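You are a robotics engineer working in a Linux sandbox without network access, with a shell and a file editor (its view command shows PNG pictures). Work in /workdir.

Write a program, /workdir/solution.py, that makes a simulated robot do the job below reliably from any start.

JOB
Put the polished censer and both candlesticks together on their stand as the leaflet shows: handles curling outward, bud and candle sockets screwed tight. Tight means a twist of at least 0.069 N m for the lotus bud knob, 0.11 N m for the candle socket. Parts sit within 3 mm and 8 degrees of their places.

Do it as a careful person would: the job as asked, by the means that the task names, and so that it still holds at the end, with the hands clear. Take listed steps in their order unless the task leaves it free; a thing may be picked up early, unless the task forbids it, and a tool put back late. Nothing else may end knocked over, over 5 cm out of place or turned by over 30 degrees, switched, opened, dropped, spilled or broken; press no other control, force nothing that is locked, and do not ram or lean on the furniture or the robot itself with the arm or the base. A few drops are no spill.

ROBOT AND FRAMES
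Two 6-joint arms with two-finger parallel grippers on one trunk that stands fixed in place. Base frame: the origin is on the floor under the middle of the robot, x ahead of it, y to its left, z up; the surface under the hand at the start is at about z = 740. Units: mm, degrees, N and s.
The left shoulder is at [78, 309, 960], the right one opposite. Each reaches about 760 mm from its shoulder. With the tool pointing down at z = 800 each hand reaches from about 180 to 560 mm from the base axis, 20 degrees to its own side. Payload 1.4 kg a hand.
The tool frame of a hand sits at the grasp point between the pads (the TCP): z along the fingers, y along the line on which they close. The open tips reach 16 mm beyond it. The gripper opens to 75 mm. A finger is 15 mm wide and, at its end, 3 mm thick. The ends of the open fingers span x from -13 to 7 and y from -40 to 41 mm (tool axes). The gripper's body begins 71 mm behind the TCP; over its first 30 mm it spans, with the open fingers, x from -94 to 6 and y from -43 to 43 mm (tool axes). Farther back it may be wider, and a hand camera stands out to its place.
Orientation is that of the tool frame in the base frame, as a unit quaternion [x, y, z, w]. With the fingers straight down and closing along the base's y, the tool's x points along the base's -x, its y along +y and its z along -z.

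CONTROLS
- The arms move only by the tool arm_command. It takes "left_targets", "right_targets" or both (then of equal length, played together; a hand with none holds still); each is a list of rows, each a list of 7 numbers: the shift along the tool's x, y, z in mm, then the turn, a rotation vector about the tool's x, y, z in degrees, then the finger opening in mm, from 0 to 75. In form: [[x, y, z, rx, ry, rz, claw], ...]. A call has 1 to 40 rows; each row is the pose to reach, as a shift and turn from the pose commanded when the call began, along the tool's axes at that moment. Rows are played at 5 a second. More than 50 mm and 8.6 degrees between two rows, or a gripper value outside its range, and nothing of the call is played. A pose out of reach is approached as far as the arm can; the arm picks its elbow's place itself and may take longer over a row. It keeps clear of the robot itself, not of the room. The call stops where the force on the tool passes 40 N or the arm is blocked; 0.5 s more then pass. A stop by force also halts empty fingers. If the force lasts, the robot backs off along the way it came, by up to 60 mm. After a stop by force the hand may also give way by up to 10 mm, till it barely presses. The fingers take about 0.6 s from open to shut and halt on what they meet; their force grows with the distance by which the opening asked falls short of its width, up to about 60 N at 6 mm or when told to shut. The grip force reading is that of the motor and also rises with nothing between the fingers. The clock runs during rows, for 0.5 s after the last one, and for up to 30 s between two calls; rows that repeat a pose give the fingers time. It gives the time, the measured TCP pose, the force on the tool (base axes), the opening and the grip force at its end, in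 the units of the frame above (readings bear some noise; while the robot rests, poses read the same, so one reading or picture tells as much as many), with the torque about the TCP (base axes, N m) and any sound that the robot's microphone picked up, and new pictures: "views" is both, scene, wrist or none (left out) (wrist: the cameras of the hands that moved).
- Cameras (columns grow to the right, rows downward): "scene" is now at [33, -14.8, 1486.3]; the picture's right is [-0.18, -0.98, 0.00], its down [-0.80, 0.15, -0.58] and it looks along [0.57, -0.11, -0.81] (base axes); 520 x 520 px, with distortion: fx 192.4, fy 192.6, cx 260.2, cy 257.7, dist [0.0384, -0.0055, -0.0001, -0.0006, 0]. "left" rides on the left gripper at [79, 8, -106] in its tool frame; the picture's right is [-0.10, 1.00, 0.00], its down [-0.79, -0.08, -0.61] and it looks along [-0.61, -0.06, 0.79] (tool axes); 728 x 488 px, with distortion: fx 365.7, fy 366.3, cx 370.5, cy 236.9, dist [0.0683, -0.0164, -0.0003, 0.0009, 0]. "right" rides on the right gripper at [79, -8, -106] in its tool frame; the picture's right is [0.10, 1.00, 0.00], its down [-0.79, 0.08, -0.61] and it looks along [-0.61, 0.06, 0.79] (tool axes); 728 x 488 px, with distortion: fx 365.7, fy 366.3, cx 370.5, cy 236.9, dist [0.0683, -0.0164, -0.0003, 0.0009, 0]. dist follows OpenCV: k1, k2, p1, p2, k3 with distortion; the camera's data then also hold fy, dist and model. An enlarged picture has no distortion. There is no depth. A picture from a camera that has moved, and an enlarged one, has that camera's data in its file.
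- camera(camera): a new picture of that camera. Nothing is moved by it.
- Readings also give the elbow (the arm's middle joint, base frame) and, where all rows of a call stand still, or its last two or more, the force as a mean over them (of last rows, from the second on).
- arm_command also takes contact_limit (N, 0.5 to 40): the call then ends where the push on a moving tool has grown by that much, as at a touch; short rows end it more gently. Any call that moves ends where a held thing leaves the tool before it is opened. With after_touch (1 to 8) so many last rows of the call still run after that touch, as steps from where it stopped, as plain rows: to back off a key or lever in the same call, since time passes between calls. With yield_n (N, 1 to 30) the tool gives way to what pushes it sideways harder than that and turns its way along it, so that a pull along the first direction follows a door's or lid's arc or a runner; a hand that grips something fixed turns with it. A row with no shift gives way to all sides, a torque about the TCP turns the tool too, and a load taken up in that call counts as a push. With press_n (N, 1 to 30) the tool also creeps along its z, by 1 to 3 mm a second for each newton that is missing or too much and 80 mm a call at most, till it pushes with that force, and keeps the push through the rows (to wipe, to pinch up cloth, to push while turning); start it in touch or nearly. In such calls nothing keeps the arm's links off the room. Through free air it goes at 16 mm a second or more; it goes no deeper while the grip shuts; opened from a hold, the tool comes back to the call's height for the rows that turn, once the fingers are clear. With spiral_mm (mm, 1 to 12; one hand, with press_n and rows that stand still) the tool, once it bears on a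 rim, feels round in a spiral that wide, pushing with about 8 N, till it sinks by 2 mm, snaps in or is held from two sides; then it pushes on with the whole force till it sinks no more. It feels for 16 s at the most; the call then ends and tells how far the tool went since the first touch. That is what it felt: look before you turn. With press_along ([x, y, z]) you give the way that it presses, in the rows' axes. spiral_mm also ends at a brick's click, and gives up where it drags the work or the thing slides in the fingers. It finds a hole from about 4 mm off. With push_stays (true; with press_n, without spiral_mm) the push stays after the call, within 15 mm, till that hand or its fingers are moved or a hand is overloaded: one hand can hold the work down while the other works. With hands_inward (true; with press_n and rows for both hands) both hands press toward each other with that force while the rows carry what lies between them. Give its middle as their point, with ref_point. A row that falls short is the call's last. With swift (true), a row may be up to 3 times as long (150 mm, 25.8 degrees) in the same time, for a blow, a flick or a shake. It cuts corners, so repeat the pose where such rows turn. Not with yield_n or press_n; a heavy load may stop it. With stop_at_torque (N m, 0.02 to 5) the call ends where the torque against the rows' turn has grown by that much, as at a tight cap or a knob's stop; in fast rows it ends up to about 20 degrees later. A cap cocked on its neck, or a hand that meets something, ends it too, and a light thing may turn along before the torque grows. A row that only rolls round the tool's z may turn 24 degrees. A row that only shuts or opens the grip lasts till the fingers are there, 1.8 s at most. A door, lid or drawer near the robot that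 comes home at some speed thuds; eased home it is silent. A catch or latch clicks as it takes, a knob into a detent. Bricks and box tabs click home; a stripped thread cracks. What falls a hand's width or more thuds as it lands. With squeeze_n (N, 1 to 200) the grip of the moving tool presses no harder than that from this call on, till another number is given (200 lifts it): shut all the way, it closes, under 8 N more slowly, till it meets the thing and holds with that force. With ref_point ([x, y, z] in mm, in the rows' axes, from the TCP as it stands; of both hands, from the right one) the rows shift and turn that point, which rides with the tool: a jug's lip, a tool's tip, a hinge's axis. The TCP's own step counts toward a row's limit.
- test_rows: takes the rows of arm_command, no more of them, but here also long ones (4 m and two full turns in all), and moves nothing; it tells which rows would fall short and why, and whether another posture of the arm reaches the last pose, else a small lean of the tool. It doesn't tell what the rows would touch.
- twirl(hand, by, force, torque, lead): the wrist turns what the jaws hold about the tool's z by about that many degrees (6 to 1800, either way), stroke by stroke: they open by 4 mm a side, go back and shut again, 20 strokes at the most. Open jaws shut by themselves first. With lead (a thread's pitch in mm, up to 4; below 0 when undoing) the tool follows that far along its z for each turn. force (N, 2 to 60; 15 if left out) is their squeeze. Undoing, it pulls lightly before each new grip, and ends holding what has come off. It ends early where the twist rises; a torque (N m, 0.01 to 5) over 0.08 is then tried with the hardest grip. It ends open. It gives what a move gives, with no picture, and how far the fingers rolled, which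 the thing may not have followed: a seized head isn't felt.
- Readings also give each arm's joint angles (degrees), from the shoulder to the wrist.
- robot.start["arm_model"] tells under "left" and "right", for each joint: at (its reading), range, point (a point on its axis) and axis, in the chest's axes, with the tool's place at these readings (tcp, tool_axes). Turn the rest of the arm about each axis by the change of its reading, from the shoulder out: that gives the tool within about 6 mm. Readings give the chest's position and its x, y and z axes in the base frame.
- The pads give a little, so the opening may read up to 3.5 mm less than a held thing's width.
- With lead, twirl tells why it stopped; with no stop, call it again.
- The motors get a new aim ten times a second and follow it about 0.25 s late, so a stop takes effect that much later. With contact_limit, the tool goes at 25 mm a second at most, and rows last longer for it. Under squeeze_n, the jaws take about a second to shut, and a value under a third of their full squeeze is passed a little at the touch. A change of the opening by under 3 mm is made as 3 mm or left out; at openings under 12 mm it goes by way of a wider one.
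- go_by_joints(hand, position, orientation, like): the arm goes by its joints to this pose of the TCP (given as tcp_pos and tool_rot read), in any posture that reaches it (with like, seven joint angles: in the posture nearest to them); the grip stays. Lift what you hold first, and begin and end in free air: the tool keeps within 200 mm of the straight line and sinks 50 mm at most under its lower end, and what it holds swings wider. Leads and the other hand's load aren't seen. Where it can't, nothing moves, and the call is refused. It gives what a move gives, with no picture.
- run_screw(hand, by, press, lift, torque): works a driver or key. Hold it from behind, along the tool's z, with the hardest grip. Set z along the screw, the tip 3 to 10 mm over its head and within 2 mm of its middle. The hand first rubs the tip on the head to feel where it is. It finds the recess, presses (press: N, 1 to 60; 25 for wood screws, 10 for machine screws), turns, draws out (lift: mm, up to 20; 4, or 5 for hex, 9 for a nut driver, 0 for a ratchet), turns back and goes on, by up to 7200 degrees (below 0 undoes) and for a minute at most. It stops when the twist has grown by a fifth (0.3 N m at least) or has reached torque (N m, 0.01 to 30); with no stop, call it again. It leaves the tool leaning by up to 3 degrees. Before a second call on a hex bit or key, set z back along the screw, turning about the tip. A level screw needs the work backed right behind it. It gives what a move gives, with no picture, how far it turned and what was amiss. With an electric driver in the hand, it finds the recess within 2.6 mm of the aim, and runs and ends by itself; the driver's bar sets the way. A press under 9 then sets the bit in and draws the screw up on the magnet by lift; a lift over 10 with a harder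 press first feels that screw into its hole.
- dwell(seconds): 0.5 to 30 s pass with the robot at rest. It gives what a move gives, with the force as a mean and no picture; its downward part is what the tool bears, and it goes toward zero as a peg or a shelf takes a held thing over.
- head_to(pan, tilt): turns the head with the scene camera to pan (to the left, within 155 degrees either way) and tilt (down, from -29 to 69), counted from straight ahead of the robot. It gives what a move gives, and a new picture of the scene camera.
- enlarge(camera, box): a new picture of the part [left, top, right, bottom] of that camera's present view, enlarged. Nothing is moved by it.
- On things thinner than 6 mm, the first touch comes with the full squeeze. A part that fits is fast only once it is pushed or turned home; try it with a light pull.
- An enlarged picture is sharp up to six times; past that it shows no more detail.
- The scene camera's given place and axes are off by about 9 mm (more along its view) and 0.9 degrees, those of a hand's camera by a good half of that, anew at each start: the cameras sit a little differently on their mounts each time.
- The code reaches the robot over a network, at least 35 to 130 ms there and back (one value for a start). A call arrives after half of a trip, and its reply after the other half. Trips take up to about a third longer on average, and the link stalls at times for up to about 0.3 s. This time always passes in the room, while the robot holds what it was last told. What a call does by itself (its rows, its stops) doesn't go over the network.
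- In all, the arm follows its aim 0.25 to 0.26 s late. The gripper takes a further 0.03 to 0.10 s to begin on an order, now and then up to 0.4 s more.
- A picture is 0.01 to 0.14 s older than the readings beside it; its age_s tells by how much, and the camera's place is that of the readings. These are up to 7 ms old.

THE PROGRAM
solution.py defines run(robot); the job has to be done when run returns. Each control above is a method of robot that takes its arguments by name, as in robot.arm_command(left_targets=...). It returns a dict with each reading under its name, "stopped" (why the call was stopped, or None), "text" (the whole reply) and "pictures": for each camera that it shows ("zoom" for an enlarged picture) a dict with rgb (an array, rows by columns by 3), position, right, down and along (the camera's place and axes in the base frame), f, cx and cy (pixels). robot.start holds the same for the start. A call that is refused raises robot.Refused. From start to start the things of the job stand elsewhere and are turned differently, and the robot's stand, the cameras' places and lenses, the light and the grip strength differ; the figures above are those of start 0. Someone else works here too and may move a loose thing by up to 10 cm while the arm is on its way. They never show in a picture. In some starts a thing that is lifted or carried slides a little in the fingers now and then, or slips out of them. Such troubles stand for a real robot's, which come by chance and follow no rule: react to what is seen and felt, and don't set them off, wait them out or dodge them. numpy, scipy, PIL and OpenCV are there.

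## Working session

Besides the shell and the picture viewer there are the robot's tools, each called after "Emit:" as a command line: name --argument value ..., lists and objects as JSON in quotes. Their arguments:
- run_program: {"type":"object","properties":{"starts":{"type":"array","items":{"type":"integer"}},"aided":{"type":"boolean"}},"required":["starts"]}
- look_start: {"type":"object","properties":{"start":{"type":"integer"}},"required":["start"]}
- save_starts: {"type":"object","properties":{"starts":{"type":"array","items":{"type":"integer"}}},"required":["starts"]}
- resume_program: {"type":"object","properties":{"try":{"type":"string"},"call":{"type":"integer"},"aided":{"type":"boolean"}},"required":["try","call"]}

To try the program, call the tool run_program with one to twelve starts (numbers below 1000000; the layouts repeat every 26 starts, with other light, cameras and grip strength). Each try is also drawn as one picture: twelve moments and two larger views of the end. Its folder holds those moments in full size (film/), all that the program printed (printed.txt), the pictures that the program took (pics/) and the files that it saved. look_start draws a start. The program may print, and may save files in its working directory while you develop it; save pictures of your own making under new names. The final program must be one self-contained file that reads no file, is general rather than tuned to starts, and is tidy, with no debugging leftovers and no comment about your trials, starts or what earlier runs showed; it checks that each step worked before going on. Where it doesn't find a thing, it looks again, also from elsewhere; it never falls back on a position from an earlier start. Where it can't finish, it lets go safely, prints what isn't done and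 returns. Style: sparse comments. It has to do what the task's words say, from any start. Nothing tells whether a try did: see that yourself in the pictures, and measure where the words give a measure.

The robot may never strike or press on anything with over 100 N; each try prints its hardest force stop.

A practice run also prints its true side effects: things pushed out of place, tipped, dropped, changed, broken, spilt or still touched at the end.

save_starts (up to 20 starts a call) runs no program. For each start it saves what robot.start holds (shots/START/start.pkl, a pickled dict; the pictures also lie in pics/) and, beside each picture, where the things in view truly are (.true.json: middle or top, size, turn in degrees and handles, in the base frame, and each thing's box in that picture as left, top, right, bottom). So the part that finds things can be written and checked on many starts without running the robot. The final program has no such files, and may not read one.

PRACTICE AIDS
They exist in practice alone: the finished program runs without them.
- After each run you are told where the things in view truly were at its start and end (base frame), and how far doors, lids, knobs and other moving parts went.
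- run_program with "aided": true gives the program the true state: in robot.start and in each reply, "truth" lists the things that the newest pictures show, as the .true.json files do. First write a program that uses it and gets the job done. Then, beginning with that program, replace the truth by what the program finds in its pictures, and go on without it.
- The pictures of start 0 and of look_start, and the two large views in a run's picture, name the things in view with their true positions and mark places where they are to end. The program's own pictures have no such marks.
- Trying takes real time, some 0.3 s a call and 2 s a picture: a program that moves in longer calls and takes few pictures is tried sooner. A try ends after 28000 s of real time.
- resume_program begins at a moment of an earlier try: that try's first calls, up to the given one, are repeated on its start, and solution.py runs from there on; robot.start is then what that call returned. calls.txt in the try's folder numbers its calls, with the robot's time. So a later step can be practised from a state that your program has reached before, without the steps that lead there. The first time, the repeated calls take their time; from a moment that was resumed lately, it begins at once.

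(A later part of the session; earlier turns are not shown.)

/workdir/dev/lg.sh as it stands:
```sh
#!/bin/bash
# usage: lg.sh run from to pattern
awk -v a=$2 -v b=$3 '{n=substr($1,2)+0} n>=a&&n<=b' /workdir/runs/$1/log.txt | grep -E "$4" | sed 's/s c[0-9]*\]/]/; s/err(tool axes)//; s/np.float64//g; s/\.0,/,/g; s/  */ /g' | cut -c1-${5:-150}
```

```bash
cd /workdir; cp -r src /tmp/src_049; dev/lg.sh 049_start22 0 300 "bring|TROUBLE|DONE|TEXT|survey g|look|shove" 210 | head -70; ls runs/049_start22/*.jpg | tr '\n' ' ' | sed 's/runs\/049_start22\///g'
```

```text
[15 12] survey gone [] new ['leaf', 'bloc', 'stan', 'hand', 'hand', 'foot', 'bowl', 'stem', 'sock', 'bud', 'dish', 'foot', 'dish', 'stem', 'sock', 'lid'] missing ['plinth']
[19 24] look left True d [ 0.4 -7.9 2.8 -4. -2. -0.7] bloc0.65/1.0 stan0.77/0.8 hand0.60/0.9 hand0.55/0.8 stem0.70/0.5 sock0.18/0.3 lid0.27/0.5
[22 28] look left True d [ 0.6 2. -1.1 0.2 0. 0. ] bloc0.86/0.7 stan0.69/1.0 hand0.53/0.9 foot0.60/0.8 sock0.33/0.2
[25 33] look left True d [-1. -0.8 -1.1 0.1 -0. 0.1] bloc0.67/1.0 stan0.81/0.6 hand0.60/0.8 hand0.64/0.9 foot0.70/1.0 bowl0.54/0.9 stem0.57/0.9
[28 37] look left True d [-0.1 1. -0.9 0. -0. -0.2] stan0.82/1.0 foot0.73/0.8 bowl0.45/0.9 stem0.68/1.0 sock0.58/1.0 foot0.72/0.9 dish0.66/0.8
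[34 48] look right True d [12.7 -5.9 3.4 -2.9 2.4 2.6] bloc0.39/0.6 stan0.73/0.6 foot0.44/0.4 stem0.64/0.8 sock0.19/0.3
[37 52] look right True d [-1.3 -0.9 -1.6 0. 0. 0.1] bloc0.67/0.9 stan0.74/0.5 foot0.70/0.9 stem0.66/0.6 sock0.70/0.8 sock0.16/0.3
[40 57] look right True d [ 1.7 -1.8 -0.4 -0.5 0.1 -0. ] bloc0.68/0.9 stan0.84/0.7 hand0.69/0.9 hand0.65/0.9 foot0.68/1.0 stem0.61/0.9 sock0.70/1.0
[43 61] look right True d [-0.9 -0.3 -0.6 -0.1 0.2 0.2] bloc0.68/1.0 stan0.82/0.9 hand0.62/0.8 hand0.67/0.9 foot0.72/1.0 sock0.67/1.0 dish0.59/0.8
[48 76] look left True d [ 1.3 1.3 -3.3 0.5 -0.1 0.1] stan0.83/0.7 bowl0.54/0.8 dish0.44/0.5 lid0.25/0.3
[53 89] look right True d [ 2.9 2.5 0. 0.3 -0.3 -0. ] stan0.69/0.6 bowl0.53/0.9 dish0.69/0.6 sock0.19/0.1 lid0.34/0.5
[58 102] look left True d [-0.3 -0.2 -0.7 0.1 0. -0. ] stan0.84/1.0 bowl0.60/0.8 foot0.76/0.9 dish0.68/0.7 lid0.22/0.3
[58 102] bring plinth left 3.35 [ 211.36 -134.62 751. ] False
[61 108] look left False d [-0.1 0.1 0.4 -0.1 0.1 -0. ] stan0.88/0.7 lid0.14/0.1 plin0.15/0.2
[61 108] TROUBLE the plinth is not where it was []
[75 124] survey gone [('lid', (0.3), (0.44))] new ['plin', 'lid'] missing []
[75 124] TROUBLE no plinth is within reach []
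[86 131] survey gone [] new [] missing []
[86 131] TROUBLE no plinth is within reach []
[97 138] survey gone [] new [] missing []
[97 138] bring lid left 24.36 [ 202.36 -135.23 758.3 ] True
[101 166] look left True d [ 1.1 -1.1 -1.5 -0. -0.1 0.1] stan0.92/0.8 plin0.60/0.7 lid0.72/0.8
[102 167] TEXT left hand out of reach, approached as far as the arm can: row 1 (row 1: the arm would meet the robot's body; short by 11.0 mm and 1.0 degrees)
[102 167] TROUBLE the left arm fell short []
[116 181] survey gone [] new [] missing []
[116 181] TROUBLE nothing can be pushed into the open []
[127 187] survey gone [] new [] missing []
[127 187] bring lid left 24.70 [ 202.05 -135.16 758.3 ] True
[131 213] look left True d [ 0.2 -0.5 -0.2 -0.1 0. -0. ] plin0.59/0.7 lid0.73/0.8
[132 214] TEXT left hand out of reach, approached as far as the arm can: row 1 (row 1: the arm would meet the robot's body; short by 8.0 mm and 1.0 degrees)
[132 214] TROUBLE the left arm fell short []
[146 229] survey gone [] new [] missing []
[146 229] bring lid left 25.88 [ 202.01 -135.16 758.3 ] True
[150 254] look left True d [-0. -0.1 -0.1 -0. 0. -0. ] plin0.58/0.7 lid0.73/0.7
[151 256] TEXT left hand out of reach, approached as far as the arm can: row 1 (row 1: the arm would meet the robot's body; short by 7.0 mm and 1.0 degrees)
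[151 256] TROUBLE the left arm fell short []
[165 270] survey gone [] new [] missing []
[165 270] TROUBLE nothing can be pushed into the open []
[176 276] survey gone [] new [] missing []
[176 276] bring lid left 24.24 [ 202.04 -135.23 758.3 ] True
[180 296] look left True d [ 0.1 -0.1 -0.1 0. 0. 0. ] plin0.58/0.7 lid0.72/0.7
[181 297] TEXT left hand out of reach, approached as far as the arm can: row 1 (row 1: the arm would meet the robot's body; short by 8.0 mm and 1.0 degrees)
[181 297] TROUBLE the left arm fell short []
[195 311] survey gone [] new [] missing []
[195 311] bring lid left 25.62 [ 201.94 -135.31 758.3 ] True
[199 331] look left True d [ 0. -0.1 0. -0. 0. -0. ] plin0.57/0.7 lid0.72/0.7
[200 332] TEXT left hand out of reach, approached as far as the arm can: row 1 (row 1: the arm would meet the robot's body; short by 7.0 mm and 1.0 degrees)
[200 332] TROUBLE the left arm fell short []
[214 346] survey gone [] new [] missing []
[214 346] TROUBLE nothing can be pushed into the open []
[225 352] survey gone [] new [] missing []
[225 352] bring lid left 25.00 [ 201.92 -135.32 758.3 ] True
[229 371] look left True d [-0. -0.2 -0.2 0. 0. -0. ] plin0.58/0.6 lid0.72/0.8
[230 372] TEXT left hand out of reach, approached as far as the arm can: row 1 (row 1: the arm would meet the robot's body; short by 7.0 mm and 0.0 degrees)
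[230 372] TROUBLE the left arm fell short []
[244 387] survey gone [] new [] missing []
[244 387] bring bud right 6.17 [414.75 64.56 755.8 ] True
[247 425] look right True d [-0.3 -3.7 -4.1 -0.3 0.1 -0.1] bloc0.61/0.5 stan0.62/0.5 hand0.71/0.9 foot0.64/0.7 bud0.20/0.1 dish0.34/0.5
[247 425] TROUBLE the bud is not where it was []
[260 436] survey gone [] new [] missing []
o0019.jpg o0022.jpg o0025.jpg o0028.jpg o0034.jpg o0037.jpg o0040.jpg o0043.jpg o0048.jpg o0053.jpg o0058.jpg o0061.jpg o0101.jpg o0131.jpg o0150.jpg o0180.jpg o0199.jpg o0229.jpg o0247.jpg s0015.jpg s0075.jpg s0086.jpg s0097.jpg s0116.jpg s0127.jpg s0146.jpg s0165.jpg s0176.jpg s0195.jpg s0214.jpg s0225.jpg s0244.jpg s0260.jpg 
```

View /workdir/runs/049_start22/film.png

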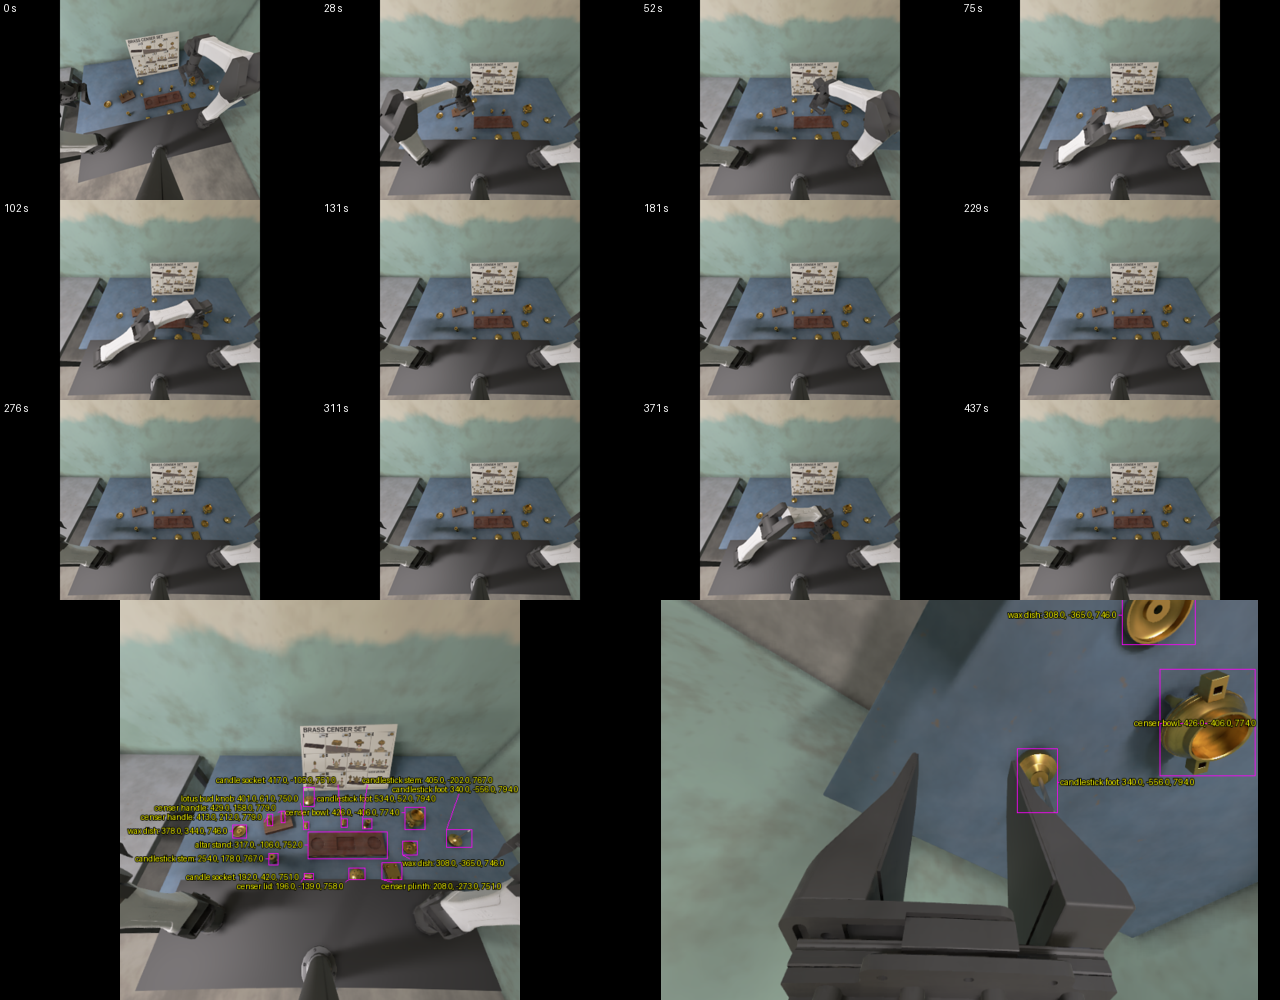

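```bash
cd /workdir; ls; wc -l src/*; cat build.py
```

```text
build.py
dev
mont.py
pics
runs
shots
solution.py
src
start0
v
    97 src/a_base.py
   230 src/b_shapes.py
   327 src/c_vision.py
   242 src/d_arm.py
   422 src/e_world.py
   340 src/f_plan.py
   255 src/g_job.py
    96 src/h_run.py
  2009 total
import glob,sys,re
def source(): return '\n\n'.join(open(f).read() for f in sorted(glob.glob('/workdir/src/*.py')))
if __name__=='__main__':
    s=source();open('/workdir/dev/sol.py','w').write(s)
    if sys.argv[1:]==['final']: open('/workdir/solution.py','w').write(re.sub(r'(?m)^ *note\(.*\n','',s))
    elif sys.argv[1:]: open('/workdir/solution.py','w').write(s+'\n\n'+open('/workdir/dev/hooks.py').read()+'\n\n'+open(f'/workdir/dev/{sys.argv[1]}.py').read())
```

```bash
cd /workdir; cat src/a_base.py src/b_shapes.py
```

```text
"""Assembles the brass censer set on its stand in the leaflet's order.

The scene camera maps the table; outlines of the known parts are fitted to the hand cameras' pictures,
which calibrates the arms and guides each part to its seat. Units: mm, degrees.
"""
from collections import Counter, namedtuple
from contextlib import suppress
from copy import copy
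from functools import cache
from itertools import product

import cv2
import numpy as np
from scipy.linalg import block_diag
from scipy.optimize import linear_sum_assignment
from scipy.spatial import cKDTree
from scipy.spatial.transform import Rotation

TABLE = 740.0
SIDE = {'left': 1, 'right': -1}
inv, norm = np.linalg.inv, np.linalg.norm


class Trouble(Exception):
    """A step did not work out as planned."""


# ---------------------------------------------------------------- poses

def turn(i, j, angle):
    a = np.radians(angle)
    T = np.zeros(np.shape(a) + (4, 4)) + np.eye(4)
    T[..., i, i] = T[..., j, j] = np.cos(a)
    T[..., j, i], T[..., i, j] = np.sin(a), -np.sin(a)
    return T


def rx(angle):
    return turn(1, 2, angle)


def ry(angle):
    return turn(2, 0, angle)


def rz(angle):
    return turn(0, 1, angle)


def shift(x=0, y=0, z=0):
    T = np.zeros(np.broadcast(x, y, z).shape + (4, 4)) + np.eye(4)
    T[..., 0, 3], T[..., 1, 3], T[..., 2, 3] = x, y, z
    return T


def pose(position, rotation):
    T = shift(*position)
    T[:3, :3] = rotation.as_matrix()
    return T


def apply(T, X):
    return X @ np.swapaxes(T[..., :3, :3], -1, -2) + (T[..., None, :3, 3] if T.ndim > 2 else T[:3, 3])


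def nudge(T, d, about=None):
    """T shifted by d[:3] and turned by the rotation vector d[3:] about a point, its own origin by default."""
    about = T[:3, 3] if about is None else about
    return pose(about + d[:3], Rotation.from_rotvec(d[3:], degrees=True)) @ shift(*-about) @ T


def between(A, B):
    """The nudge that takes A to B."""
    R = Rotation.from_matrix(B[..., :3, :3] @ np.swapaxes(A[..., :3, :3], -1, -2))
    return np.concatenate([(B - A)[..., :3, 3], R.as_rotvec(degrees=True)], -1)


def spread(sigma, axes=np.eye(4)):
    """Covariance of a nudge whose deviations are given along the axes of a pose."""
    A = block_diag(axes[:3, :3], axes[:3, :3]) * sigma
    return A @ A.T


def unit(v):
    return v / (norm(v, axis=-1, keepdims=True) + 1e-12)


def wrap(angle, period=360):
    return (angle + period / 2) % period - period / 2


def yaw(T):
    return np.degrees(np.arctan2(-T[..., 0, 1], T[..., 1, 1]))


def tilt(T):
    return np.degrees(np.arccos(np.clip(T[..., 2, 2], -1, 1)))
# ---------------------------------------------------------------- shapes

def lathe(profile, x=0, y=0):
    n = 48 if max(r for r, _ in profile) > 13 else 28
    a = np.arange(n) * 2 * np.pi / n
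    return np.array([np.c_[x + r * np.cos(a), y + r * np.sin(a), np.full(n, z)] for r, z in profile])


def boxes(rings):
    return np.array([[[x1, y0, z], [x1, y1, z], [x0, y1, z], [x0, y0, z]] for x0, x1, y0, y1, z in rings], float)


def slab(profile, x=0):
    return boxes([(x - a, x + a, -b, b, z) for a, b, z in profile])


def plate(profile, half):
    return boxes([(x0, x1, -half, half, z) for x0, x1, z in profile])


class Shape:
    """A solid made of lofts (stacks of rings); a loft that runs downward is a hole."""

    def __init__(self, lofts, colour='brass', steel=(), step=1.2, cell=.5, crease=33):
        self.solids = [L for L in lofts if L[-1, 0, 2] > L[0, 0, 2]]
        self.colour, self.cell = colour, cell
        self.corners = np.concatenate([L.reshape(-1, 3) for L in self.solids])
        self.lo, self.hi = self.corners.min(0), self.corners.max(0)
        self.mid = (self.lo + self.hi) / 2
        self.radius = norm(self.corners - self.mid, axis=1).max()
        self._sample_edges(lofts, steel, step, crease)
        self._fill(lofts)
        self._sample_skin()

    def _sample_edges(self, lofts, steel, step, crease):
        rows, tinted = [], []
        for i, L in enumerate(lofts):
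            hole, ahead = L[-1, 0, 2] < L[0, 0, 2], np.roll(L, -1, 1)
            faces = unit(np.cross(ahead[:-1] - L[1:], ahead[1:] - L[:-1]))
            up = np.zeros_like(faces[:1]) + [0, 0, 1]
            capped = np.concatenate([up if hole else -up, faces, up])
            rings = np.stack([L, ahead, capped[:-1], capped[1:]], 2).reshape(-1, 4, 3)
            seams = np.stack([L[:-1], L[1:], faces, np.roll(faces, 1, 1)], 2).reshape(-1, 4, 3)
            rows += [rings, seams]
            tinted += [not hole and i not in steel] * (len(rings) + len(seams))
        E = np.concatenate(rows)
        length = norm(E[:, 1] - E[:, 0], axis=1)
        n = np.maximum(1, np.round(length / step)).astype(int)
        i = np.repeat(np.arange(len(E)), n)
        t = (np.arange(len(i)) - np.repeat(np.cumsum(n) - n, n) + .5) / n[i]
        self.points = E[i, 0] + (E[i, 1] - E[i, 0]) * t[:, None]
        self.tangent, self.face_a, self.face_b = unit(E[i, 1] - E[i, 0]), E[i, 2], E[i, 3]
        self.length, self.tinted = (length / n)[i], np.array(tinted)[i]
        self.sharp = (self.face_a * self.face_b).sum(1) < np.cos(np.radians(crease))

    def _fill(self, lofts):
        self.origin = self.lo - 2 * self.cell
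        grid = np.zeros(np.ceil((self.hi - self.lo) / self.cell).astype(int)[::-1] + 5, np.uint8)
        for L in lofts:
            hole = L[-1, 0, 2] < L[0, 0, 2]
            L = L[::-1] if hole else L
            z, inset = L[:, 0, 2], (-1 if hole else .8) * self.cell
            for k, layer in enumerate(grid):
                h = self.origin[2] + k * self.cell
                if z[0] + inset <= h <= z[-1] - inset:
                    u = np.interp(h, z, np.arange(len(z)))
                    j = min(int(u), len(z) - 2)
                    ring = (L[j] + (L[j + 1] - L[j]) * (u - j) - self.origin)[:, :2] / self.cell
                    cv2.fillPoly(layer, [np.round(ring * 16).astype(np.int32)], int(not hole), shift=4)
        self.grid = np.array([cv2.erode(layer, np.ones((3, 3))) for layer in grid], bool)

    def _sample_skin(self):
        padded = np.pad(self.grid, 1)
        inner = np.logical_and.reduce([np.roll(padded, s, a) for s in (-1, 1) for a in range(3)])[1:-1, 1:-1, 1:-1]
        X = np.r_[self.points, np.argwhere(self.grid & ~inner)[:, ::-1] * self.cell + self.origin]
        self.skin, self.rough = (X[np.unique(np.floor(X / d), axis=0, return_index=True)[1]]
                                 for d in (max(3, 2 * self.cell), 9))

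    def around(self, X, radius):
        """The shape with only those of its edges that lie near a point."""
        part, near = copy(self), norm(self.points - X, axis=1) < radius
        for name in 'points', 'tangent', 'face_a', 'face_b', 'length', 'tinted', 'sharp':
            setattr(part, name, getattr(self, name)[near])
        return part

    def hides(self, T, X, eye):
        """Which of the points X the shape, standing at T, hides from the eye."""
        X = (X - T[:3, 3]) @ T[:3, :3]
        ray = (eye - T[:3, 3]) @ T[:3, :3] - X
        far = norm(ray, axis=1)
        ray = ray / far[:, None] + 1e-9
        a, b = (self.lo - X) / ray, (self.hi - X) / ray
        t0 = np.maximum(np.minimum(a, b).max(1), 2.4 * self.cell)
        t1 = np.minimum(np.maximum(a, b).min(1), far)
        hidden = t1 > t0
        t = t0[hidden, None] + (t1 - t0)[hidden, None] * np.linspace(0, 1, 48) ** 1.3
        at = (X[hidden, None] + ray[hidden, None] * t[..., None] - self.origin) / self.cell + .5
        at = np.clip(at.astype(np.int32), 0, np.array(self.grid.shape[::-1]) - 1)
        hidden[hidden] = self.grid[at[..., 2], at[..., 1], at[..., 0]].any(1)
        return hidden


LEGS = [(x, y) for x in (-21, 21) for y in (-14, 14)]
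EAR, PEG, RECESS, HOLES = 44, 12.3, 115, (-28, 28)
SHAPES = {
    'stand': Shape([slab([(155, 48, 0), (155, 48, 25)]), slab([(36.6, 26.6, 25), (36.6, 26.6, 19)])]
                   + [lathe([(26.7, 25), (26.7, 19)], x) for x in (-RECESS, RECESS)], 'wood', step=2.5, cell=1),
    'block': Shape([slab([(60, 35, 0), (60, 35, 22)])] + [slab([(3.4, 3.4, 22), (3.4, 3.4, 9)], x) for x in HOLES],
                   'wood', step=2, cell=1),
    'leaflet': Shape([boxes([(-211, 211, -91, -80, 0), (-211, 211, 91, 102, 266)])], 'paper', step=6, cell=3),
    'plinth': Shape([slab([(35, 25, 0), (36, 26, 1), (36, 26, 12), (35.4, 25.4, 12.7)]),
                     slab([(33, 24, 12.7), (33, 24, 22)])] + [lathe([(5.15, 22), (5.15, 15)], *p) for p in LEGS]),
    'bowl': Shape([lathe([(14.6, 17.9), (32.7, 28.8), (36.5, 37.8), (36.5, 43.6), (33.9, 51.9), (27.4, 58.1),
                          (27, 68.8)])]
                  + [lathe([(2, 0), (3.9, 1.4), (3.9, 10.6), (7, 21.5), (7, 24)], *p) for p in LEGS]
                  + [slab([(11.9, 7, 36.4), (11.9, 7, 52.7)], x) for x in (-EAR, EAR)]
                  + [lathe([(23.9, 68.8), (23.9, 30)])]
                  + [slab([(3.4, 3.3, 52.7), (3.4, 3.3, 40)], x) for x in (-EAR, EAR)]),
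    'lid': Shape([lathe([(21.5, 0), (23.4, 2), (23.4, 6.5)]),
                  lathe([(28, 6), (28, 15), (22, 22), (10, 27), (2.5, 27.7)]),
                  lathe([(2.5, 27.4), (2.5, 35.6), (1.5, 36.6)])], steel=[2]),
    'bud': Shape([lathe([(8.9, 0), (10.7, 4.2), (10.7, 15.3), (7.3, 23.3), (1.2, 31.6)]),
                  lathe([(2.8, 11), (2.8, 1), (3.8, 0)])], step=.8),
    'handle': Shape([slab([(2, 2, 0), (2.9, 2.9, 1.3), (2.9, 2.9, PEG)]),
                     plate([(-5.7, 10.7, PEG), (-3.9, 7.9, 36.5), (-3.5, 12.9, 42), (-1.6, 15.6, 45.1), (.3, 13.4, 48.2),
                            (1.9, 12.8, 50.8), (3.7, 13.5, 53.7), (5.1, 15.5, 56), (17.5, 17.7, 57.4)], 2.9),
                     plate([(19.2 - 6.4 * np.cos(a), 19.2 + 6.4 * np.cos(a), 50.8 + 6.4 * np.sin(a))
                            for a in np.linspace(-1.4, 1.4, 9)], 3.2)], step=.8, crease=21.5),
    'foot': Shape([lathe([(25, 0), (26, 1), (26, 15), (15, 21), (9, 28.5), (11, 33.3)]),
                   lathe([(3, 33.3), (3, 107.3), (1.8, 108.5)])], steel=[1]),
    'stem': Shape([lathe([(11.5, 0), (11.5, 4), (7, 8), (7.5, 13), (12, 21), (12, 34), (7.5, 42), (7, 47), (11.5, 51),
                          (11.5, 55)]), lathe([(4.8, 55), (3.6, 54), (3.6, 0)])]),
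    'dish': Shape([lathe([(22, 0), (28, 4), (28, 13)]), lathe([(26, 13), (26, 4), (20, 3.5)]),
                   lathe([(10, 3.5), (10, 10)]), lathe([(3.6, 10), (3.6, 0)])]),
    'socket': Shape([lathe([(9, 0), (11, 5), (11, 27), (12.5, 30)]), lathe([(8, 30), (8, 15)]),
                     lathe([(3.3, 11), (3.3, 1), (4.4, 0)])], step=.8),
}
NEEDED = Counter(stand=1, block=1, leaflet=1, plinth=1, bowl=1, lid=1, bud=1, handle=2, foot=2, stem=2, dish=2,
                 socket=2)
ROUND = {'lid', 'bud', 'foot', 'stem', 'dish', 'socket'}
SCREWED = {'bud', 'socket'}
ROLLING = {'bud', 'socket', 'stem'}
FALLEN = {'bud': [ry(90), ry(113)], 'socket': [ry(87), ry(180)], 'stem': [ry(90)], 'bowl': [rx(62), ry(47.5)],
          'handle': [rx(90), rx(-90), ry(68.5), ry(-94)], 'foot': [ry(104), ry(90)]}

# A finger's sections from its root to its tip: z, back x, front x, inner y, outer y.
FINGER = np.array([(-71, -94, 8, 2.5, 28), (-44, -58.9, 7.2, 2.5, 18.4), (-29.7, -42.2, 7.2, .7, 12.5),
                   (-13.1, -28.8, 6.8, 0, 6.2), (14, -9.1, 6.1, 0, 1.9), (16, -4.6, 3.8, 0, .7)])


def finger_loft(side, gap=0, grow=0):
    rings = [[(front + grow, inner - grow, z), (front + grow, outer + grow, z),
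              (back - grow, (outer if z > 0 else .7 * outer) + grow, z), (back - grow, inner - grow, z)][::side]
             for z, back, front, inner, outer in FINGER]
    L = (np.array(rings) + [0, gap / 2, 0]) * [1, side, 1]
    L[-1, :, 2] += grow
    return L


FINGER_SHAPES = {side: Shape([finger_loft(side, grow=.8)], None, step=4, cell=1) for side in (1, -1)}
PALM_SHAPE = Shape([slab([(55, 100, -110), (55, 100, -58)], -42)], None, step=20, cell=4)


class Body:
    """A shape at a pose. With a covariance, a fit may move it; it also follows its base."""

    def __init__(self, shape, T, cov=None, base=None):
        self.shape, self.T, self.cov, self.base = shape, T, cov, base
        self.score = self.seen = self.contrast = 0

    @property
    def centre(self):
        return apply(self.T, self.shape.mid)

    def chain(self):
        """The body and all that it rests on."""
        return [self] + (self.base.chain() if self.base else [])


class Thing(Body):
    def __init__(self, kind, T):
        super().__init__(SHAPES[kind], T)
        self.kind, self.home = kind, kind == 'stand'
        self.lifts, self.turned, self.twists = 0, 0, []

    def sit(self, base, place):
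        self.T, self.base, self.place = base.T @ place, base, place
        self.home = self.kind not in SCREWED and any(
            base.kind == STEPS[self.kind][0] and abs(T @ symmetries(self.kind) - place).max((1, 2)).min() < .01
            for T in STEPS[self.kind][1])


def symmetries(kind):
    return rz(np.arange(0, 360, 15 if kind in ROUND else 360 if kind == 'handle' else 180))


def resting(kind, T, height=TABLE):
    """T, raised or lowered till the shape stands on a level surface."""
    return shift(z=height - apply(T, SHAPES[kind].corners)[:, 2].min()) @ T


# The leaflet's steps: a part, what it goes on, its places there and how deep it sinks into them.
STEPS = {'plinth': ('stand', [shift(z=19)], 6), 'bowl': ('plinth', [shift(z=15)], 7), 'lid': ('bowl', [shift(z=62.8)], 6),
         'bud': ('lid', [shift(z=27.4)], 9.2), 'handle': ('bowl', [rz(a) @ shift(EAR, 0, 52.7 - PEG) for a in (0, 180)], PEG),
         'foot': ('stand', [shift(x, 0, 19) for x in (-RECESS, RECESS)], 6), 'stem': ('foot', [shift(z=33.3)], 75.2),
         'dish': ('foot', [shift(z=88.3)], 20.2), 'socket': ('foot', [shift(z=98.3)], 10.2)}


class Seat(namedtuple('Seat', 'base T depth')):
    @property
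    def pose(self):
        return self.base.T @ self.T


def occupant(things, seat):
    return next((t for t in things if t.base is seat.base and norm((t.T - seat.pose)[:3, 3]) < 7), None)


def open_seats(things, kind):
    """The seats that still lack their part, from right to left."""
    base_kind, places, depth = STEPS[kind]
    seats = [Seat(t, T, depth) for t in things if t.kind == base_kind and t.home for T in places]
    return sorted((s for s in seats if not getattr(occupant(things, s), 'home', False)), key=lambda s: s.pose[1, 3])


def handle_stations(things):
    """Every way in which a handle can stand in the block or in an ear of the bowl."""
    holes = {'block': [shift(x, 0, 22 - PEG) for x in HOLES], 'bowl': STEPS['handle'][1]}
    return [Seat(t, T @ rz(a), PEG) for t in things if t.kind == 'block' or t.home
            for T in holes.get(t.kind, ()) for a in range(0, 360, 90)]
```

```bash
cd /workdir; cat src/d_arm.py
```

```text
# ---------------------------------------------------------------- arms

# Joints: azimuth, shoulder, elbow, wrist pitch, wrist yaw, roll.
LO, HI = np.array([-148, -88, 2, -88, -88, -118]), np.array([148, 118, 175, 88, 88, 118])
STIFFNESS = np.radians([80, 80, 80, 10, 10, 10])
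# Friction as degrees of lag: without load, and for each N m that the joint bears.
FRICTION, LOAD_FRICTION = np.array([.55, .28, .2, .53, .7, .62]), np.array([0, .154, .137, .38, .73, .7])
BACKLASH = .19
MASS = dict(stand=.5, plinth=.2, bowl=.26, lid=.08, bud=.02, handle=.02, foot=.155, stem=.06, dish=.05, socket=.03)
UPPER, FORE, KINK, WRIST = 264, 252.25, 13.76, 74
TCP, PAD = shift(44, 0, 166.3), np.array([-2.5, 0, 9])
ROOT = {hand: shift(60, 300 * side, 960) for hand, side in SIDE.items()}
WANDER = np.array([.7, .7, .7, .2, .2, .2])
GIRTH = np.array([95, 95, 90, 90, 90, 100, 100, 75, 75])


def fk(hand, q):
    q = np.moveaxis(q, -1, 0)
    arm = ROOT[hand] @ rz(q[0]) @ shift(20) @ ry(q[1]) @ shift(z=UPPER) @ ry(q[2] - KINK) @ shift(z=FORE)
    return arm @ ry(q[3] + KINK) @ shift(z=WRIST) @ rx(q[4]) @ rz(q[5]) @ TCP


def ik(hand, T):
    """Joint angles for tool poses; NaN where they are out of reach."""
    T = inv(ROOT[hand]) @ T @ inv(TCP)
    x, y, z = np.moveaxis(T[..., :3, 3], -1, 0)
    azimuth = np.arctan2(y, x)
    M = rz(-np.degrees(azimuth)) @ T
    pitch = np.arctan2(M[..., 0, 2], M[..., 2, 2]) % (2 * np.pi)
    r, z = np.hypot(x, y) - 20 - WRIST * np.sin(pitch), z - WRIST * np.cos(pitch)
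    c = (r * r + z * z - UPPER ** 2 - FORE ** 2) / (2 * UPPER * FORE)
    bend = np.arccos(np.where(abs(c) < 1, c, np.nan))
    shoulder = np.arctan2(r, z) - np.arctan2(FORE * np.sin(bend), UPPER + FORE * c)
    elbow = bend + np.radians(KINK)
    return np.degrees(np.stack([azimuth, shoulder, elbow, pitch - shoulder - elbow,
                                -np.arcsin(M[..., 1, 2].clip(-1, 1)), np.arctan2(M[..., 1, 0], M[..., 1, 1])], -1))


def skeleton(hand, q):
    """The centres of balls, as wide as GIRTH, that cover the arm and the hand."""
    T, q = fk(hand, q), np.moveaxis(q, -1, 0)
    fore = ROOT[hand] @ rz(q[0]) @ shift(20) @ ry(q[1]) @ shift(z=UPPER)
    return np.concatenate([apply(fore, np.array([(0, 0, -UPPER / 2)])),
                           apply(fore @ ry(q[2] - KINK), np.linspace(0, (0, 0, FORE), 4)),
                           apply(T, np.array([(-44, 0, -166), (-44, 0, -90), (0, 0, 0), (70, 0, -106)]))], -2)


def margin(q):
    return np.nan_to_num(np.minimum(q - LO, HI - q).min(-1), nan=-99)


def rates(function, x):
    """Derivatives of a pose, as nudges."""
    return between(function(x), np.array([function(x + d) for d in np.eye(len(x)) * .01])).T * 100


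class Arm:
    """One arm with its friction, its sag and what the pictures have shown about its errors."""

    def __init__(self, robot, hand):
        self.robot, self.hand, self.side = robot, hand, SIDE[hand]
        self.read(robot.start)
        self.aim, self.opening = self.q, 75
        self.held = self.grip = self.gripped = None
        axes = np.array([[-.0995 * self.side, .995, 0], [-.79, -.079 * self.side, -.608], [-.605, -.0605 * self.side, .794]])
        self.mount = pose([79, 8 * self.side, -106], Rotation.from_matrix(axes.T))
        # Offsets of the joints, of the arm's root and, for the present posture only, of the tool.
        self.errors, self.learnt_at = np.zeros(18), self.q
        self.cov = np.diag(np.r_[1.5, 1, 1, 4, 3, 3, 20, 14, 7, .6, .8, .8, WANDER] ** 2)

    def read(self, reply):
        a, s = reply[f'{self.hand}_joint angles'], -self.side
        q = np.array([s * a[0], a[1], a[3], a[4], s * (a[5] - 90), s * a[6]])
        J = rates(lambda x: fk(self.hand, x), q)[:3]
        miss = reply[f'{self.hand}_tcp_pos'] - fk(self.hand, q)[:3, 3]
        self.q = q + J.T @ np.linalg.solve(J @ J.T + 2 * np.eye(3), miss)
        self.gap, self.reply = reply[f'{self.hand}_finger_gap'], reply

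    def moved(self, reply, aims):
        """Reads the reply to a move. The azimuth's motor follows small commands through its gear's play; the arm does not."""
        azimuth = self.q[0]
        self.read(reply)
        if abs(aims[:, 0] - azimuth).max() > .45:
            azimuth = self.q[0] - .9 * BACKLASH * np.tanh(4 * (aims[-1, 0] - self.q[0]))
        self.q[0], self.aim = np.clip(azimuth, self.q[0] - BACKLASH, self.q[0] + BACKLASH), aims[-1]

    def true(self, q, errors=None):
        e = self.errors if errors is None else errors
        root = nudge(np.eye(4), e[6:12], ROOT[self.hand][:3, 3])
        return root @ fk(self.hand, q + e[:6]) @ nudge(np.eye(4), e[12:])

    def solve(self, T):
        e = self.errors
        root = nudge(np.eye(4), e[6:12], ROOT[self.hand][:3, 3])
        return ik(self.hand, inv(root) @ T @ inv(nudge(np.eye(4), e[12:]))) - e[:6]

    @property
    def tool(self):
        return self.true(self.q)

    def bodies(self):
        """The hand and what it holds."""
        T = self.tool
        hand = [Body(PALM_SHAPE, T)] + [Body(S, T @ shift(y=s * self.gap / 2)) for s, S in FINGER_SHAPES.items()]
        if self.held:
            self.held.T = T @ self.grip
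            hand.append(self.held)
        return hand

    def camera(self):
        """The expected pose of the hand's camera, and its covariance."""
        kept = np.r_[np.ones(12), np.full(6, np.exp(-norm(self.q - self.learnt_at) / 25))]
        self.cov = self.cov * np.outer(kept, kept) + np.diag((1 - (kept * .98) ** 2) * np.r_[np.zeros(12), WANDER] ** 2)
        self.errors, self.learnt_at = self.errors * kept, self.q
        self.H = rates(lambda e: self.true(self.q, e) @ self.mount, self.errors)
        return self.tool @ self.mount, self.H @ self.cov @ self.H.T

    def learn(self, T, cov):
        """Takes over the camera's pose and covariance from a fit."""
        expected = self.H @ self.cov @ self.H.T
        gain = self.cov @ self.H.T @ inv(expected)
        for _ in range(3):
            self.errors = self.errors + gain @ between(self.tool @ self.mount, T)
        self.cov = self.cov - gain @ (expected - cov) @ gain.T

    def fit_mount(self, picture):
        """Finds the camera's place on the hand from the outline of the open fingers."""
        view, found = View(picture), []
        fingers = [Body(Shape([finger_loft(s, self.gap)[1:]], None, step=.8, cell=1, crease=180), np.eye(4))
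                   for s in (1, -1)]
        root = Body(Shape([slab([(55, 100, -110), (55, 100, -40)], -42)], None, step=20, cell=1), np.eye(4))
        for x, y in product((-7, 0, 7), repeat=2):
            view.T = self.mount @ shift(x, y)
            fit(view, fingers, [root], spread([4.5] * 3 + [.3] * 3), np.array([18, 10, 6, 4, 2.5, 2]) * view.f / 365)
            found.append((min(f.score for f in fingers), view.T))
        score, T = max(found, key=lambda pair: pair[0])
        if score > .5:
            self.mount = T
        return score > .5

    def drag(self, q):
        """By how much a command has to allow for weight, and for friction."""
        near = np.asarray(q)[..., None, :] + np.vstack([np.zeros(6), np.eye(6) * .1])
        T, upper, fore = fk(self.hand, near), np.radians(near[..., 1]), np.radians(near[..., 1] + near[..., 2] - KINK)
        own = T[..., 2, :] @ (-44, 0, -110, 1) + 391 * np.cos(upper) + 128 * np.cos(fore)
        load = own * 0
        if self.held:
            load = MASS[self.held.kind] * T[..., 2, :] @ self.grip @ (0, 0, min(self.held.shape.mid[2], 28), 1)
        own, load = ((e[..., 1:] - e[..., :1]) * .00981 / np.radians(.1) for e in (own, load))
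        return (.035 * own + load) / STIFFNESS, FRICTION + LOAD_FRICTION * abs(own + load)

    def sync(self):
        """Makes the present pose the commanded one."""
        q, s = (self.q + self.drag(self.q)[0]).clip(LO + 1, HI - 1), -self.side
        T = fk(self.hand, q)
        with suppress(self.robot.Refused):
            self.moved(self.robot.go_by_joints(
                hand=self.hand, position=T[:3, 3].tolist(), orientation=Rotation.from_matrix(T[:3, :3]).as_quat().tolist(),
                like=[float(v) for v in (s * q[0], q[1], 0, q[2], q[3], 90 + s * q[4], s * q[5])]), q[None])

    def play(self, aims, swift=False):
        """Commands these joint angles, one row each."""
        aims = np.array([self.aim, *aims]).clip(LO + .5, HI - .5)
        if np.isnan(aims).any():
            raise Trouble(f'the {self.hand} arm cannot reach that far')
        step = between(fk(self.hand, aims[:-1]), fk(self.hand, aims[1:])) / (3 if swift else 1)
        n = np.ceil(np.maximum(norm(step[:, :3], axis=1) / 44, norm(step[:, 3:], axis=1) / 8.2) + 1e-9).astype(int)
        aims = np.concatenate([np.linspace(a, b, k + 1)[1:] for a, b, k in zip(aims, aims[1:], n)])
        for i in range(0, len(aims), 40):
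            D = inv(fk(self.hand, self.aim)) @ fk(self.hand, aims[i:i + 40])
            rows = np.c_[between(np.eye(4), D), np.full(len(D), self.opening)]
            self.moved(self.robot.arm_command(**{f'{self.hand}_targets': rows.tolist()}, swift=swift), aims[i:i + 40])
            if why := self.reply['stopped'] or 'out of reach' in self.reply['text'] and 'fell short':
                self.aim = self.q
                raise Trouble(f'the {self.hand} arm {why}')

    def follow(self, path, push=0, swift=False):
        """Goes through joint angles, leading each joint by its friction; push is a downward force on the pads."""
        lead, aims = np.zeros(6), []
        steps, pushes = np.diff([self.q, *path], axis=0), np.broadcast_to(push, len(path))
        for q, step, force, sag, friction in zip(path, steps, pushes, *self.drag(path)):
            lead = (lead + 6 * step).clip(-friction, friction)
            aims.append(q + lead + sag + (force * self.pushing(q) if force else 0))
        self.play(aims, swift)
        if abs(self.q - path[-1]).max() > 8:
            raise Trouble(f'the {self.hand} arm did not get to its goal')

    def pushing(self, q):
        """How far the commands have to lie beyond the joints for each newton of downward push."""
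        return -np.degrees(rates(lambda x: self.true(x) @ shift(*PAD), q)[2]) / 1000 / STIFFNESS

    def rest(self, rows):
        self.play([self.q + self.drag(self.q)[0]] * rows)

    def solve_by(self, joints, T, offset):
        """Joint angles that bring a frame on the tool to T, its place before all, by these joints alone."""
        q, weight = self.q.copy(), np.array([10, 10, 10, 1, 1, 1])
        for _ in range(3):
            J = rates(lambda x: self.true(x) @ offset, q)[:, joints] * weight[:, None]
            q[joints] += np.linalg.lstsq(J, between(self.true(q) @ offset, T) * weight, rcond=None)[0]
        return q

    def line_up(self, T, offset, tolerance, twist=2):
        """Sets the arm so that the shoulder alone will take a frame on the tool to T.

        Shoulder and elbow make no fine steps; the other joints do, by short pulses past their friction.
        """
        boost, way = np.zeros(6), np.zeros(6)
        for attempt in range(14):
            q = self.solve_by([0, 1, 3, 4, 5], T, offset)
            coarse = (abs(q - self.q) > [.25, 9, 9, 9, 9, twist]) & (attempt < 5)
            if not coarse.any():
                q = self.solve_by([1, 3, 4], T, offset)
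            miss = (q - self.q) * [1, 0, 0, 1, 1, 1]
            wide = abs(miss) * norm(rates(lambda x: self.true(x) @ offset, q)[:3], axis=0)
            if not coarse.any() and norm(wide) < tolerance * max(1, attempt / 7):
                return True
            moving = coarse | ((wide > .6 * tolerance) & [False, False, False, True, True, False])
            boost = np.where(np.sign(miss) == way, boost, -.12)
            before, way, (sag, friction) = self.q, np.sign(miss), self.drag(self.q)
            pulse = moving * (miss + way * (friction + boost))
            self.play([before + sag + pulse] * 2 + [before + sag + moving * miss])
            boost += moving * (.1 + .4 * abs(miss)).clip(0, .25) * ((self.q - before) * way < .4 * abs(miss))
        return False

    def lower(self, T, offset, pushes=2):
        """Lowers a frame on the tool to the height of T by the shoulder; returns how far it stays above."""
        down = np.eye(6)[1]
        rate = -rates(lambda x: self.true(x) @ offset, self.q)[2, 1]

        def above():
            return (self.tool @ offset - T)[2, 3]

        self.follow(self.q + np.outer([.4, .7, .9, 1, 1], down) * above() / rate)
        for _ in range(pushes):
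            if above() > 1:
                self.play([self.aim + down * min(above() / rate, .35)] * 2)
        return above()

    def fingers(self, opening, rows=4):
        self.opening = float(np.clip(opening, 0, 75))
        self.rest(rows)
```

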